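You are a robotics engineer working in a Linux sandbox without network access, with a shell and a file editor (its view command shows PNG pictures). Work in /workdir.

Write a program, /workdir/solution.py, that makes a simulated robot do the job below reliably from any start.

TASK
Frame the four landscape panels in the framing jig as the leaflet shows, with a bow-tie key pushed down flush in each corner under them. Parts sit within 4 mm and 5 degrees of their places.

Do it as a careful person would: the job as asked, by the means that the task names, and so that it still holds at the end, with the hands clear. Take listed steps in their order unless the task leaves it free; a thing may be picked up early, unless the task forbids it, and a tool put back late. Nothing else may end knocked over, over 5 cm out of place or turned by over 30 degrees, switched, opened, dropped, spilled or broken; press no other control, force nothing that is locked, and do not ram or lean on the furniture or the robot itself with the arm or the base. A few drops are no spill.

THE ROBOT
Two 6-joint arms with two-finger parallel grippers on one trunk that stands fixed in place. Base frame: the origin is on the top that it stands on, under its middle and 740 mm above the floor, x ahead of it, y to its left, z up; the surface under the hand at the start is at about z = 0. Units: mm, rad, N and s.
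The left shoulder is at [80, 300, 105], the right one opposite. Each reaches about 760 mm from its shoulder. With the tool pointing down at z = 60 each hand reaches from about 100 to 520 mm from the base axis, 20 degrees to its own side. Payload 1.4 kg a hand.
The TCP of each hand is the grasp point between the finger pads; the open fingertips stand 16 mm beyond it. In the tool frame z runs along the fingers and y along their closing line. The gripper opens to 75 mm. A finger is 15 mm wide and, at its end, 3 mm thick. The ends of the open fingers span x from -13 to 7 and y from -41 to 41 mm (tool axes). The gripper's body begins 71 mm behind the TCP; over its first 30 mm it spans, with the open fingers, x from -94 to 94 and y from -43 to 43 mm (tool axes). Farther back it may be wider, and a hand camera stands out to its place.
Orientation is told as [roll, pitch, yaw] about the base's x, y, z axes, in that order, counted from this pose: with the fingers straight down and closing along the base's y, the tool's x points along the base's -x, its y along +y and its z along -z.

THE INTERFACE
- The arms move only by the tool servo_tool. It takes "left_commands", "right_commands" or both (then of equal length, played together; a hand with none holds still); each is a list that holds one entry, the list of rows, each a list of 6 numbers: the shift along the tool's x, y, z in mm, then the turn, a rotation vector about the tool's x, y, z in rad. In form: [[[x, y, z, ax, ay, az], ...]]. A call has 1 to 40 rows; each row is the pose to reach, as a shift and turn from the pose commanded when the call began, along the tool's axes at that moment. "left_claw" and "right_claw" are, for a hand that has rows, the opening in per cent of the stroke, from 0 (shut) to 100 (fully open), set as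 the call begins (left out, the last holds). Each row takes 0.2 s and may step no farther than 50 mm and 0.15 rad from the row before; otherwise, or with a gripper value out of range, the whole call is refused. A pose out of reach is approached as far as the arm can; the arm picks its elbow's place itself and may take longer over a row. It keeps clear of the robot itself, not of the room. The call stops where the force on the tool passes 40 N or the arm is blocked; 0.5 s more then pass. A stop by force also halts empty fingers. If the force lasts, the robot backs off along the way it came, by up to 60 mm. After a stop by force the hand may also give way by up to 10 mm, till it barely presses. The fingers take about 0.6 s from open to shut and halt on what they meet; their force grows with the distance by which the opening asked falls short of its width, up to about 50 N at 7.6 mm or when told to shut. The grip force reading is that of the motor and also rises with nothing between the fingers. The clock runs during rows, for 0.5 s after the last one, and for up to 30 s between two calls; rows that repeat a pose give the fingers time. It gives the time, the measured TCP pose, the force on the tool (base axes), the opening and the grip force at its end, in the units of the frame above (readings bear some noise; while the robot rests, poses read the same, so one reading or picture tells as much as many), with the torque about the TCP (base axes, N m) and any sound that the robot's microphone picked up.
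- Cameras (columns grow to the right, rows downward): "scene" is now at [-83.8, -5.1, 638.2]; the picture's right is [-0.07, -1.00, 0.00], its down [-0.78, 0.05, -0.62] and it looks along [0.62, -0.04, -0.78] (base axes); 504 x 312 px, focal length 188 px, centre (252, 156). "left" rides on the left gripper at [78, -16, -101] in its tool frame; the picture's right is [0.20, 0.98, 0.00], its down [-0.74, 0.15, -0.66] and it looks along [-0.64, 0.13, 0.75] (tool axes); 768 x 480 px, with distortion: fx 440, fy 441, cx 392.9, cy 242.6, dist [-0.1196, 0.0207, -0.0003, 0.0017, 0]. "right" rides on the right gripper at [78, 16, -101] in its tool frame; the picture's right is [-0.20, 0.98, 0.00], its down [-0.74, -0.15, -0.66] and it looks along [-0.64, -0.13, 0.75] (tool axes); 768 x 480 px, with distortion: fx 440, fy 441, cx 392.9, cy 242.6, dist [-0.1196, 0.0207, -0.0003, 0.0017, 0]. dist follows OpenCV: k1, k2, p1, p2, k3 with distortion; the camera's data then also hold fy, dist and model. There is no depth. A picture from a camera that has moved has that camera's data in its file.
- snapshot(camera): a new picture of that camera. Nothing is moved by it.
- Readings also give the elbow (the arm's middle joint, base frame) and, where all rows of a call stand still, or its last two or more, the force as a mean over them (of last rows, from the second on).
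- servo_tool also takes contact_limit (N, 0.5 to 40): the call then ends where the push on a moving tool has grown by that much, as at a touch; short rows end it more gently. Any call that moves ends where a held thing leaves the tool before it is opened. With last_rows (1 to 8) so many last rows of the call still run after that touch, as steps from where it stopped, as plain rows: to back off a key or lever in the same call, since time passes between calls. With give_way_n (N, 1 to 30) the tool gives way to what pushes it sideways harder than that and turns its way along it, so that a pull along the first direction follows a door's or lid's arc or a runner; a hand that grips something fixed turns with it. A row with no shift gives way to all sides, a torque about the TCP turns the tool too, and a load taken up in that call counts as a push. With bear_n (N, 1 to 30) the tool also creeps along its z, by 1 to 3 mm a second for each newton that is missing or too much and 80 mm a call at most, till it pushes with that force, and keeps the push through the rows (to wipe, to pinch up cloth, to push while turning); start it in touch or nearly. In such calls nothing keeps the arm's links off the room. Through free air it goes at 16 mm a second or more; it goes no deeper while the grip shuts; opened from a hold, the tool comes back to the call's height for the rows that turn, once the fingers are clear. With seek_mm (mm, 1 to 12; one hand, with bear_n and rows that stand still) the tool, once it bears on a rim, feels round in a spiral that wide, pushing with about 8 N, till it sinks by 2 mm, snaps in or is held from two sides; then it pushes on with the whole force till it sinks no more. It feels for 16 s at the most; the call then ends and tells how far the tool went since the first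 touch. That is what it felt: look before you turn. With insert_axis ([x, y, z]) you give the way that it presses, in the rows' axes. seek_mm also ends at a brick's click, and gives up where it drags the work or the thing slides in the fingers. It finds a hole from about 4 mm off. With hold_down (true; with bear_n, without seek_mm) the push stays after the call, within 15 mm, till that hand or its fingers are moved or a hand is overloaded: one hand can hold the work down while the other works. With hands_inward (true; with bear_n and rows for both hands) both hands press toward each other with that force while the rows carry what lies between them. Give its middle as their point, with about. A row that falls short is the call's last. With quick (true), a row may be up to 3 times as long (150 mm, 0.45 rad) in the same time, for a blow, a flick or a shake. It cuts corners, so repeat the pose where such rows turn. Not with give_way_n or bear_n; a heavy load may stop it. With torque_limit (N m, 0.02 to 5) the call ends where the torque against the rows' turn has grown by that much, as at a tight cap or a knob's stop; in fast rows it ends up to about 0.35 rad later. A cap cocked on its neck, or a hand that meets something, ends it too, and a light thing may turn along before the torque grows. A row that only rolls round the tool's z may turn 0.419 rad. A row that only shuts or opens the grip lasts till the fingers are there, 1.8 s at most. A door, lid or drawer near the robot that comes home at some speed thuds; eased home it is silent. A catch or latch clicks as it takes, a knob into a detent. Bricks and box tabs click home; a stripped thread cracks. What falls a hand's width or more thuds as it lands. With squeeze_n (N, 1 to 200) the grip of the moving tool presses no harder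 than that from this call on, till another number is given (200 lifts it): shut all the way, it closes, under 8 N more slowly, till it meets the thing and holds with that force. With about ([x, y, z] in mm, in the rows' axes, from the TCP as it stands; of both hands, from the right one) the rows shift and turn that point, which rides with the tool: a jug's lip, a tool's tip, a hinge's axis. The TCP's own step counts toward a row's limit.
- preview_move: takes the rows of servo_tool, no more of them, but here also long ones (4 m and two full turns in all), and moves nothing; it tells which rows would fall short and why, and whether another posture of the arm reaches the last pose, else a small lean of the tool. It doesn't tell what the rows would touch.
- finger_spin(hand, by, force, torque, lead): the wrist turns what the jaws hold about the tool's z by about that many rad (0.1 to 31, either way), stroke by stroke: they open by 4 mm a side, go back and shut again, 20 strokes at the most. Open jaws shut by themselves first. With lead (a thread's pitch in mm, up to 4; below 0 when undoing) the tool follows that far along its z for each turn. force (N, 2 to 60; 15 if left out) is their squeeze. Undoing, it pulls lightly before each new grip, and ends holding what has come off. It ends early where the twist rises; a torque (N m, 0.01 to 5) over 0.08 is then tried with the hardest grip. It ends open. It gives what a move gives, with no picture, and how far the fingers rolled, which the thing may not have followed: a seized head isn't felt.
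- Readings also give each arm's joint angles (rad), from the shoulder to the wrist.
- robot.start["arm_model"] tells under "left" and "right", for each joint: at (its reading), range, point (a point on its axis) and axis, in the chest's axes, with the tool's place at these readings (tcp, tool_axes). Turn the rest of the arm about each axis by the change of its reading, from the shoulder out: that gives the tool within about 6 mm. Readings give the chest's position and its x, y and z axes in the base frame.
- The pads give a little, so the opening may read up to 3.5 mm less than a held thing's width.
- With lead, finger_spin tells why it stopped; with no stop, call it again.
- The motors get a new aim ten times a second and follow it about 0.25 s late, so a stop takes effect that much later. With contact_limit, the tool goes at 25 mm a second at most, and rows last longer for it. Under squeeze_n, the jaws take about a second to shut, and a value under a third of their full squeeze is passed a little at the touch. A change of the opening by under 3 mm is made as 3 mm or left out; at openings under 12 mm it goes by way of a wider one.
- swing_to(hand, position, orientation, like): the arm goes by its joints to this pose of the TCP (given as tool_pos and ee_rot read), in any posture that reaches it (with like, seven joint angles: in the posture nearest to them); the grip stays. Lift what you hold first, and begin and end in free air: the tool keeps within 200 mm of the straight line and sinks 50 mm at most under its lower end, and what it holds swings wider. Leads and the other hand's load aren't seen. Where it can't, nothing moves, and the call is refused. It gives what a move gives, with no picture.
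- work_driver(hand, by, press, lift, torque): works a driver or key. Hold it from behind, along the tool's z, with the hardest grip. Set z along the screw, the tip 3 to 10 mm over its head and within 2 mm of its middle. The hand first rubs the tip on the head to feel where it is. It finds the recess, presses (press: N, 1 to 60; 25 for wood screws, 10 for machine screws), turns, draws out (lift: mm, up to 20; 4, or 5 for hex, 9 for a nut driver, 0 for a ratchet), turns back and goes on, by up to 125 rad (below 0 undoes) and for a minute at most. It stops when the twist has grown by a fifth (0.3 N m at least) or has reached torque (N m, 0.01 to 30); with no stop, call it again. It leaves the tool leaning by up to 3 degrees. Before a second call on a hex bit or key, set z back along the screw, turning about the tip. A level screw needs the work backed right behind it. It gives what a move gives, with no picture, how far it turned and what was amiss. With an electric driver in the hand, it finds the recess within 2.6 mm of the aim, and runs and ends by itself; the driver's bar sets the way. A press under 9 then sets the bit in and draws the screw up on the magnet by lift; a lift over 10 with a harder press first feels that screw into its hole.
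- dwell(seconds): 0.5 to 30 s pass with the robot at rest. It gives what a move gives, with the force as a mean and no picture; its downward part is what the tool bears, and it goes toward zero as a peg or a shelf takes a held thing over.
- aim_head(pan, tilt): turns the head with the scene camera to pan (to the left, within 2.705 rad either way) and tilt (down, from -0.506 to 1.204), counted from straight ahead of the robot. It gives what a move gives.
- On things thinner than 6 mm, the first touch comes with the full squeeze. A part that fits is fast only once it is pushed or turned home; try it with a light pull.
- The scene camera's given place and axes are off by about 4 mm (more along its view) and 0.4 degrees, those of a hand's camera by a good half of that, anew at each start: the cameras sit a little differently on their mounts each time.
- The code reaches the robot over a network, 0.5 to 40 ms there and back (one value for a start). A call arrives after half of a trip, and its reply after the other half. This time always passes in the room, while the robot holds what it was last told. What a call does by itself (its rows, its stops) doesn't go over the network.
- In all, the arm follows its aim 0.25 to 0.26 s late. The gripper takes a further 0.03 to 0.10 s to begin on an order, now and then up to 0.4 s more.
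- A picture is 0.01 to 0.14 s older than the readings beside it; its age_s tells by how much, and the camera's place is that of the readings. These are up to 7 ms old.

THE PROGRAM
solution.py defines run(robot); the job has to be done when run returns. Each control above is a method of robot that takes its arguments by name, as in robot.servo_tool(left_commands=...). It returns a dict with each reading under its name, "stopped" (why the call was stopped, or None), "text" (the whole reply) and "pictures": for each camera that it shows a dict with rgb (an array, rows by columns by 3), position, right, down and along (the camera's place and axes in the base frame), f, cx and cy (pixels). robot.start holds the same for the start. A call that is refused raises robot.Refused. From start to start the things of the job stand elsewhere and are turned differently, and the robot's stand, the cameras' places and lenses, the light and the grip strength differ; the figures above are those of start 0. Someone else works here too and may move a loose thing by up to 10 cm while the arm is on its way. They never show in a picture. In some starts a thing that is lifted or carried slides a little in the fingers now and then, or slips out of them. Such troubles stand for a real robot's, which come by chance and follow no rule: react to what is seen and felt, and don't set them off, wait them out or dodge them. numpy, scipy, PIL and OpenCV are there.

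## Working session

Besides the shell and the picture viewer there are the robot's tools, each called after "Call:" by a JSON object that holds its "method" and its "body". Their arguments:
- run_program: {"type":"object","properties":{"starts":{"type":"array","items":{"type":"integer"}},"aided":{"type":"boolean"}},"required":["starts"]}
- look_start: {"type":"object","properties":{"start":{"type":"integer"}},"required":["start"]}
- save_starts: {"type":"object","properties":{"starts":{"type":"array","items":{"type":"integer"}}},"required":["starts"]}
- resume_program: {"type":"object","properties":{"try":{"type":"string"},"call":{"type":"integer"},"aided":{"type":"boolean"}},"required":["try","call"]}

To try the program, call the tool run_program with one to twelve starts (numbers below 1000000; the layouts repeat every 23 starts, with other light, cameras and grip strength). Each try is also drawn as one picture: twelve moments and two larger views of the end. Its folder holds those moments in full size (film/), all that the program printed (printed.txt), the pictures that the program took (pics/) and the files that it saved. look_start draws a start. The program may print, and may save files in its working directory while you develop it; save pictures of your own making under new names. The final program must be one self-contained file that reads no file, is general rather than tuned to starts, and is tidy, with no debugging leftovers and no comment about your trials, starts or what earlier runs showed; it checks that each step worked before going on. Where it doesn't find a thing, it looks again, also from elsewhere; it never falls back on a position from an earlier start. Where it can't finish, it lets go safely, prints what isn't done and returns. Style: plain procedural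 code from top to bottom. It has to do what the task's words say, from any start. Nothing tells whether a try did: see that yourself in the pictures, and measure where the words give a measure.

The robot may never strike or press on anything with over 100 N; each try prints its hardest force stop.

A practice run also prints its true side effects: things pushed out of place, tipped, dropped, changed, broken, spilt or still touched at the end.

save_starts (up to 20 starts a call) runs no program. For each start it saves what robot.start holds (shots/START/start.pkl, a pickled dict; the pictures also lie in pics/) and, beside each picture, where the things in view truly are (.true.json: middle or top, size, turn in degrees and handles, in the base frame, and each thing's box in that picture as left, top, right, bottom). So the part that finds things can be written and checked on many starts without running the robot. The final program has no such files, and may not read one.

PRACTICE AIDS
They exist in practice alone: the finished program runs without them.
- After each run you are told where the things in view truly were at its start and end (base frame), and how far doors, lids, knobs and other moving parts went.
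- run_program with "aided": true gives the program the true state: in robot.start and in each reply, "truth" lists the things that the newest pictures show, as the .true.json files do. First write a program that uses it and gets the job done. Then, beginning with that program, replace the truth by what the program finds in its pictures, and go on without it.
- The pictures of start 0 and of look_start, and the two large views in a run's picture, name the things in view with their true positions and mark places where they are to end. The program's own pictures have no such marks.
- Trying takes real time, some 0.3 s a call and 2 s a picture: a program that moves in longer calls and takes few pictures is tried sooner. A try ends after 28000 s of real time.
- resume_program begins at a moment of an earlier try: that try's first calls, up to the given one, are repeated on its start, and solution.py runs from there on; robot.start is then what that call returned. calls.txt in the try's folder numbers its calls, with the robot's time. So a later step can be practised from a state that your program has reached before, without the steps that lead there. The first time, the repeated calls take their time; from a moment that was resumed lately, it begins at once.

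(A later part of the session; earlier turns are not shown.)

View /workdir/pics/k0.png

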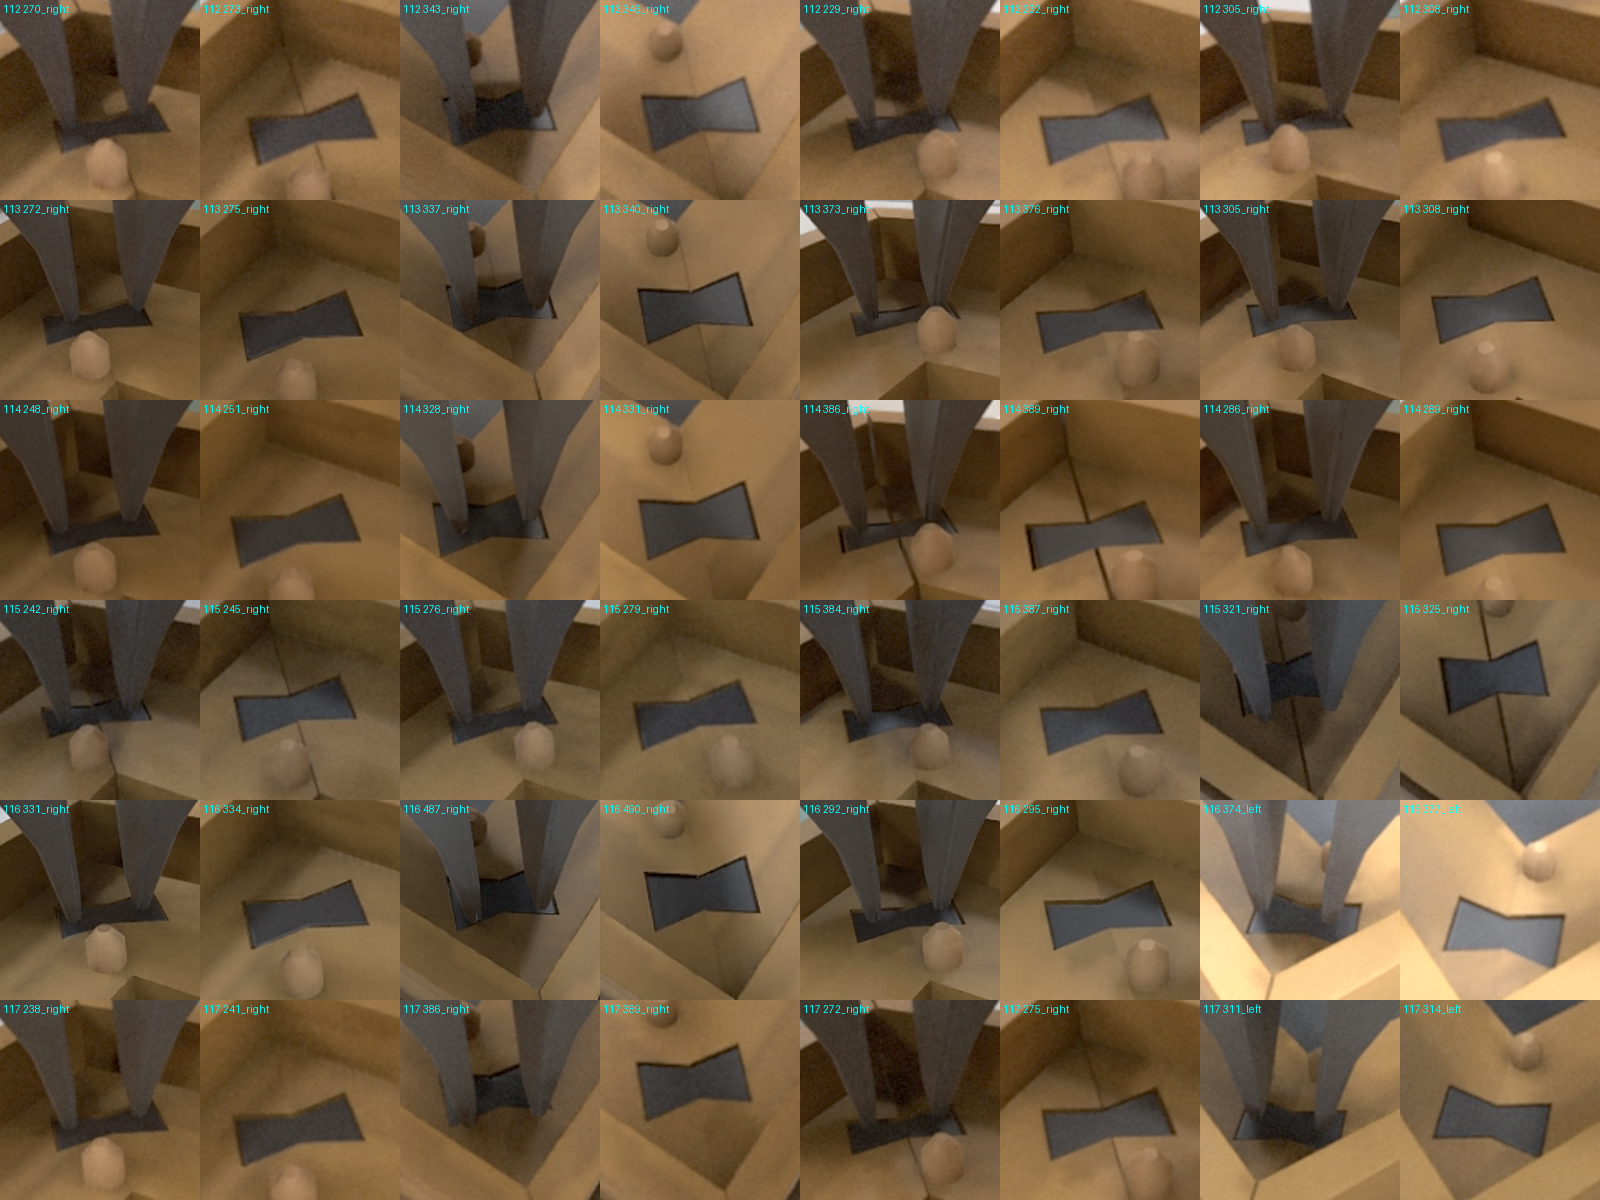

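View /workdir/pics/k1.png

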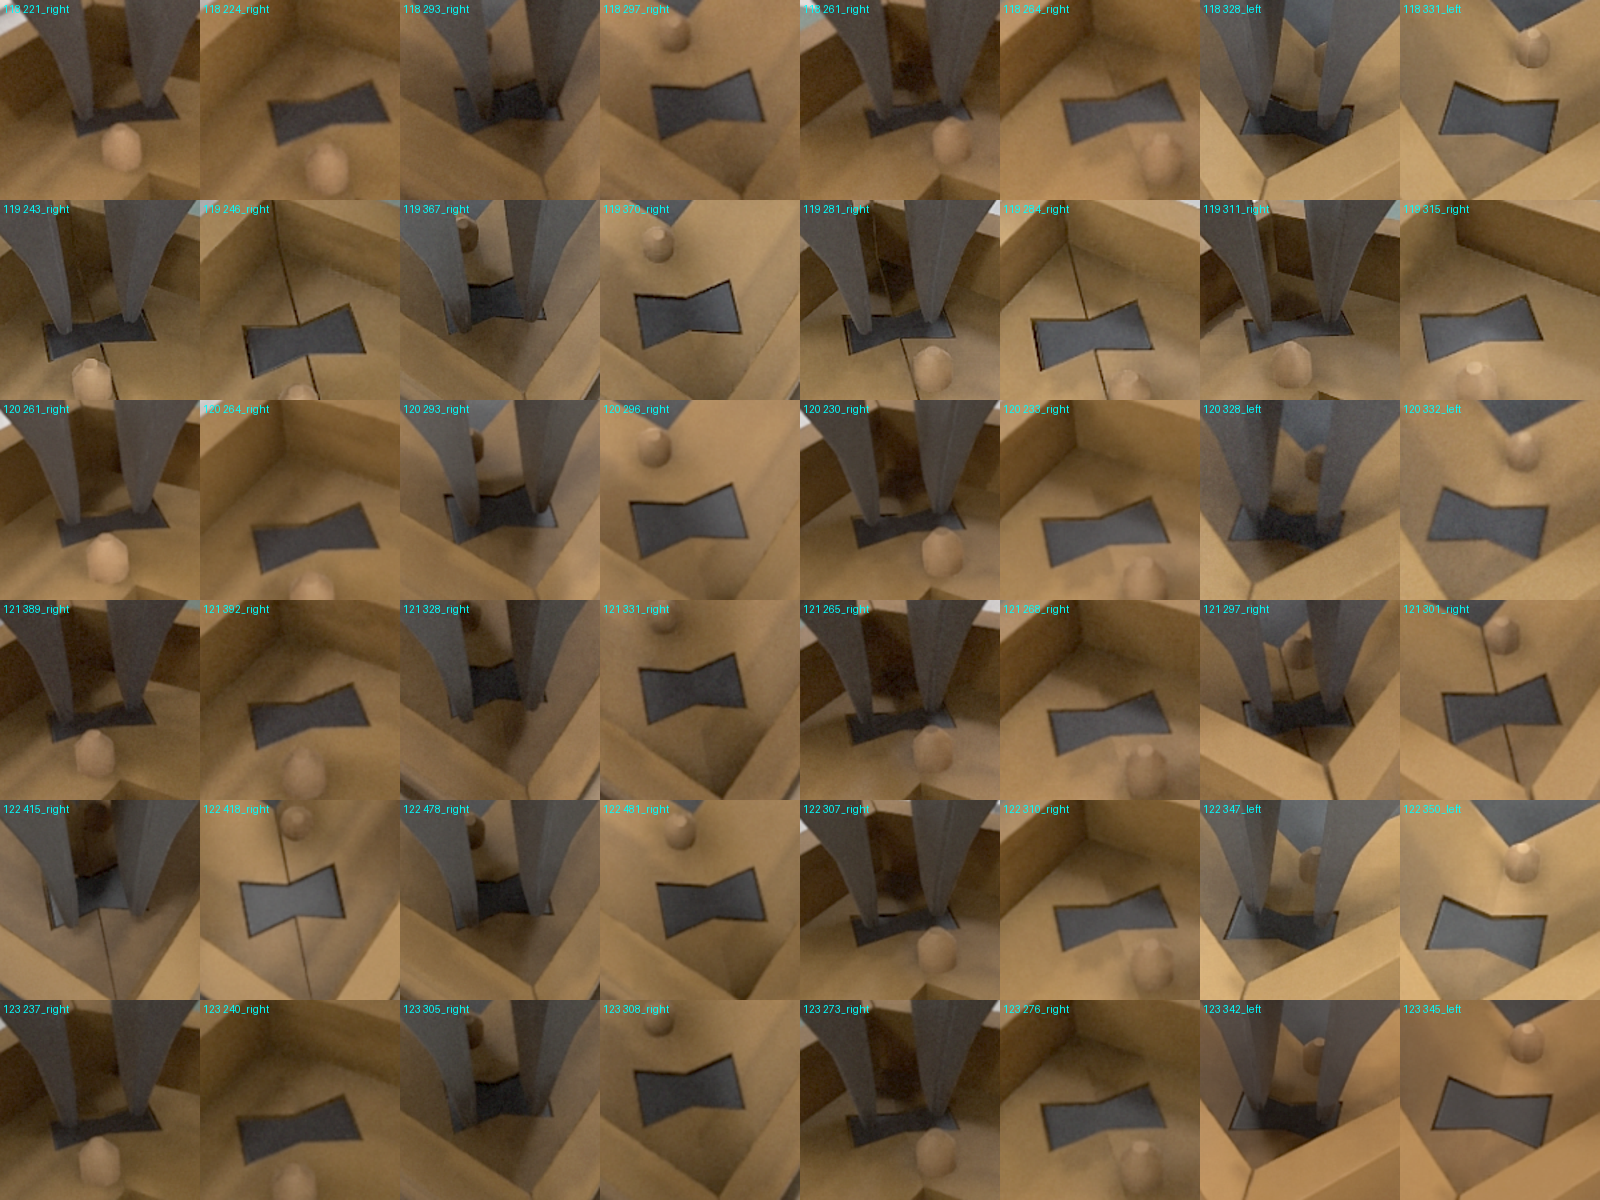

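View /workdir/pics/ends.png

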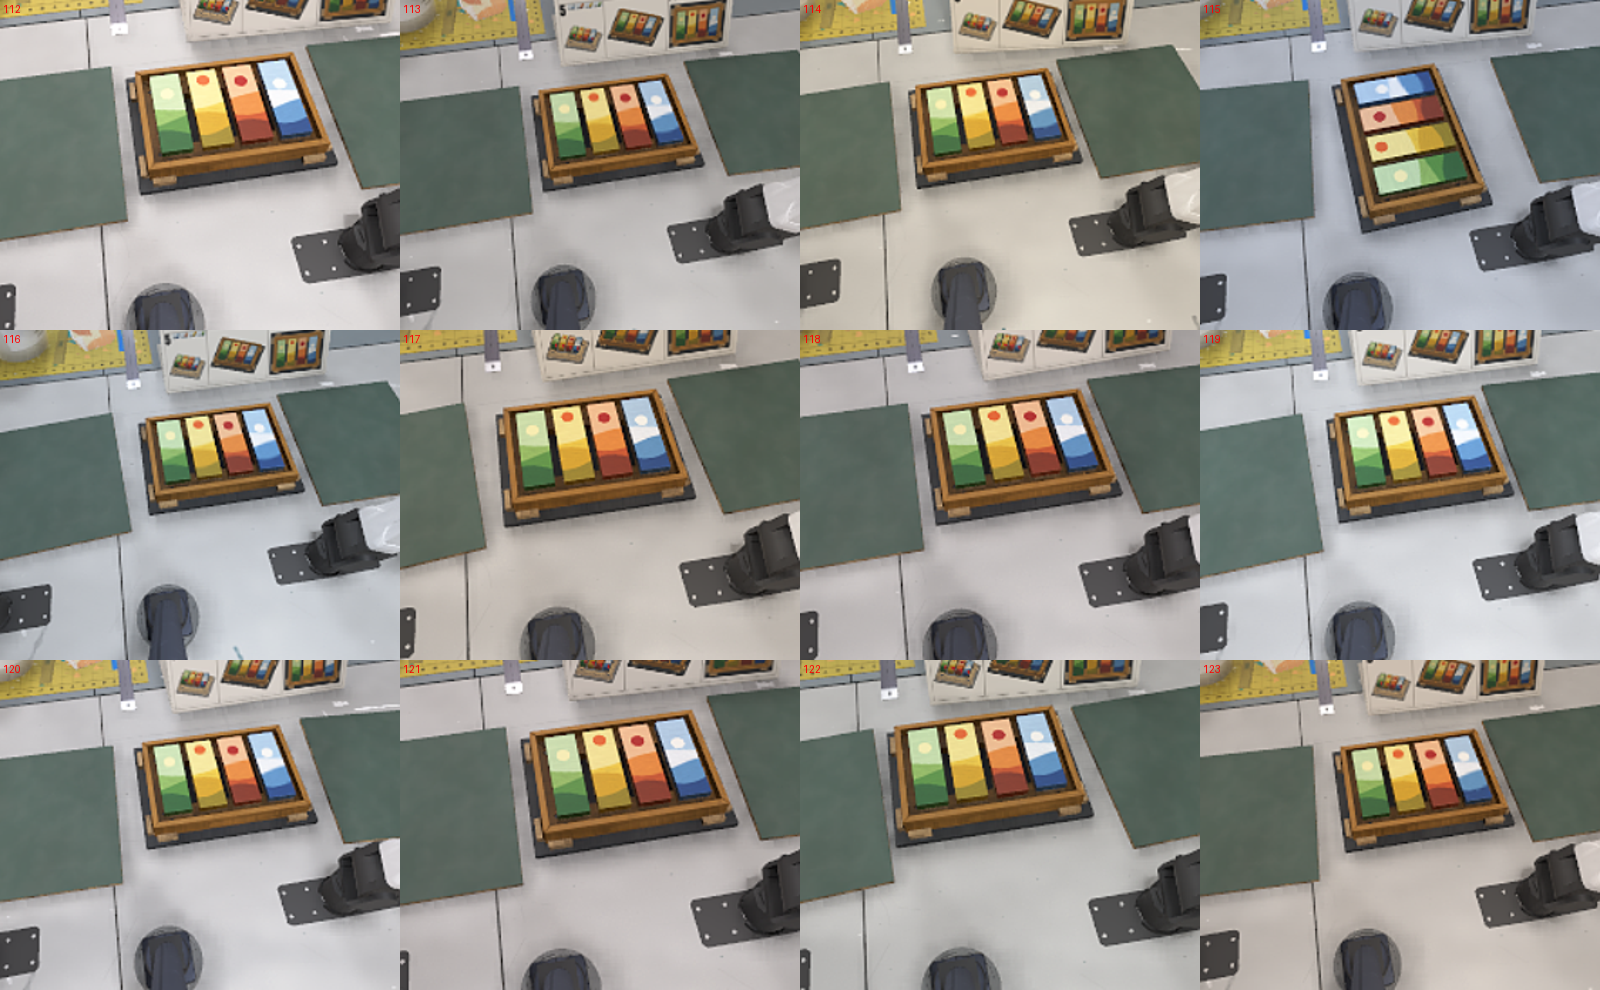

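View /workdir/runs/040_start122/film.png

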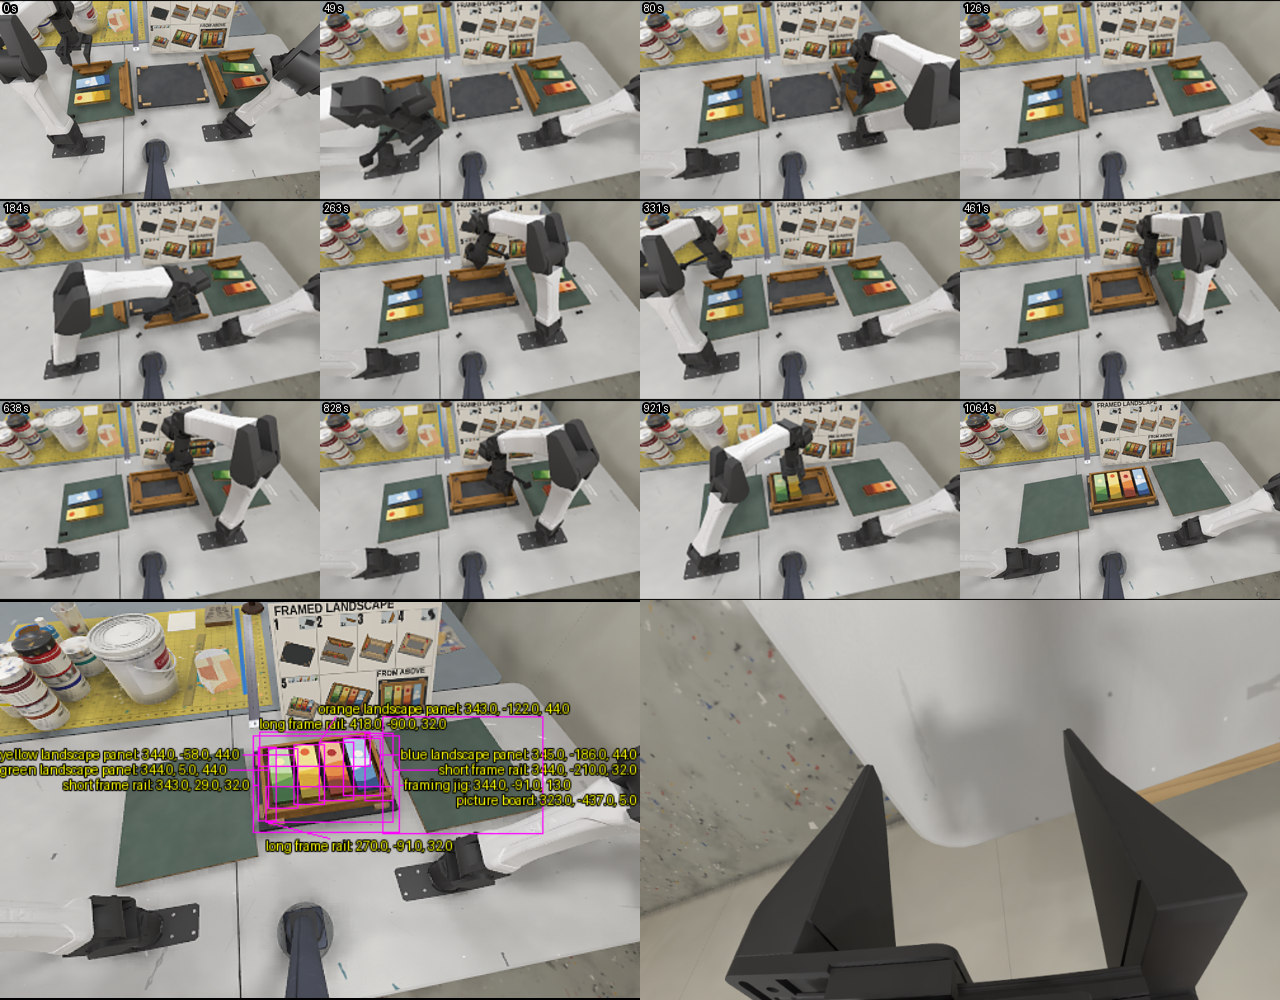

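```bash
cd /workdir && python3 - <<'E'
import numpy as np
D={112:((315,-150,-90),[(389,-151),(314,-31),(241,-150),(314,-270)],[(316,-55),(315,-119),(316,-182),(316,-246)]),
113:((315,-150,-90),[(390,-149),(316,-30),(241,-150),(314,-270)],[(315,-54),(315,-118),(315,-182),(315,-245)]),
114:((315,-100,-90),[(389,-101),(314,19),(240,-101),(314,-220)],[(315,-6),(315,-69),(315,-132),(315,-196)]),
115:((287,-130,3),[(291,-204),(167,-135),(283,-56),(407,-124)],[(192,-134),(255,-132),(318,-128),(382,-127)]),
116:((315,-150,-90),[(389,-151),(314,-30),(241,-150),(314,-270)],[(316,-54),(316,-118),(315,-181),(314,-245)]),
117:((315,-100,-90),[(390,-100),(315,18),(240,-101),(314,-220)],[(315,-4),(315,-69),(314,-132),(315,-196)]),
118:((315,-150,-90),[(389,-149),(314,-30),(241,-149),(314,-269)],[(316,-54),(316,-118),(316,-181),(314,-245)]),
119:((315,-150,-90),[(389,-150),(314,-31),(241,-151),(314,-270)],[(315,-55),(315,-119),(314,-183),(314,-245)]),
120:((315,-150,-90),[(389,-150),(314,-30),(240,-149),(314,-269)],[(315,-54),(315,-117),(315,-181),(314,-245)]),
121:((315,-150,-90),[(389,-151),(315,-31),(241,-151),(316,-270)],[(314,-56),(315,-120),(314,-182),(315,-245)]),
122:((344,-91,-90),[(418,-90),(343,29),(270,-91),(344,-210)],[(344,5),(344,-58),(343,-122),(345,-186)]),
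123:((315,-150,-90),[(389,-149),(314,-30),(240,-149),(314,-269)],[(315,-53),(314,-118),(314,-181),(315,-244)])}
R=np.array([(0,75),(0,-75),(120,0),(-120,0)]);P=np.array([(-95,0),(-31.6,0),(31.6,0),(95,0)])
for s,(j,r,p) in D.items():
    a=np.radians(j[2]);M=np.array([[np.cos(a),-np.sin(a)],[np.sin(a),np.cos(a)]])
    lr=(np.array(r)-j[:2])@M;lp=(np.array(p)-j[:2])@M
    print(s,'rails %.1f panels %.1f'%(np.linalg.norm(lr[:,None]-R,axis=2).min(1).max(),np.linalg.norm(lp-P,axis=1).max()))
E
for s in 116 117 121 122; do echo $s; cat runs/040_start$s/printed.txt; done; ls -la solution.py; grep -n -i "truth\|open(\|pickle\|debug\|trial\b.*#" solution.py | head -3
```

```text
112 rails 1.4 panels 1.4
113 rails 1.0 panels 1.0
114 rails 1.4 panels 1.0
115 rails 1.3 panels 2.0
116 rails 1.4 panels 1.4
117 rails 2.0 panels 1.1
118 rails 1.4 panels 1.4
119 rails 1.4 panels 1.7
120 rails 1.4 panels 1.4
121 rails 1.4 panels 1.6
122 rails 1.4 panels 1.4
123 rails 1.4 panels 2.0
116
the key part does not lie as it seemed to
the key part does not lie as it seemed to
there is no way to move the key part as it seems to lie
there is no way to move the key part as it seems to lie
The frame is finished.
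117
the long part has slipped out of the hand
the yellow part has slipped out of the hand
The frame is finished.
121
the short part has slipped out of the hand
the blue part has slipped out of the hand
The frame is finished.
122
the jig does not show where it was
the short part has slipped out of the hand
The frame is finished.
-rw-r--r-- 1 agent agent 107278 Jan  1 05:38 solution.py
```

View /workdir/runs/040_start117/film.png

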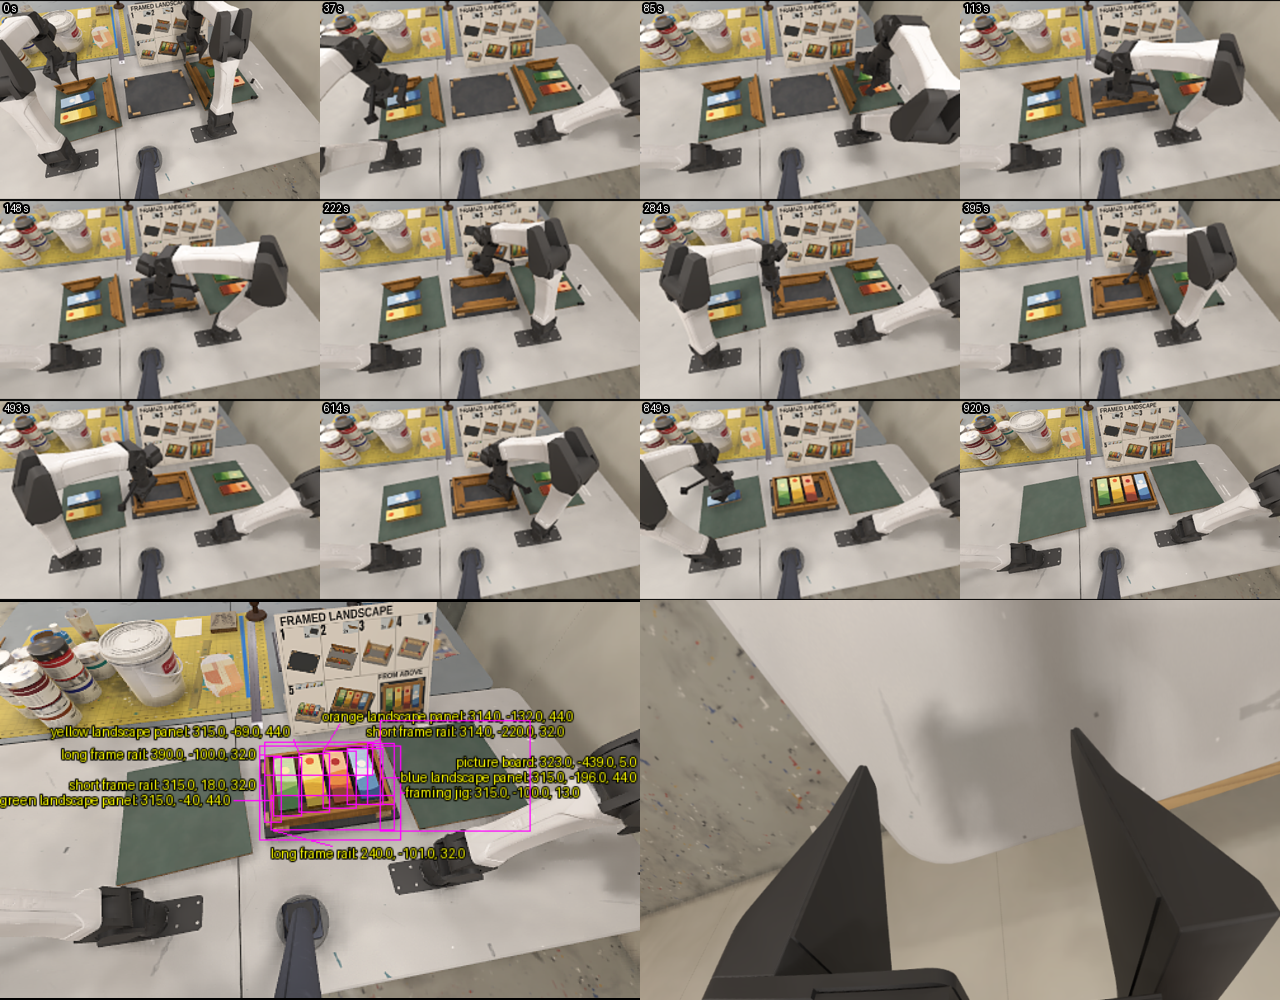

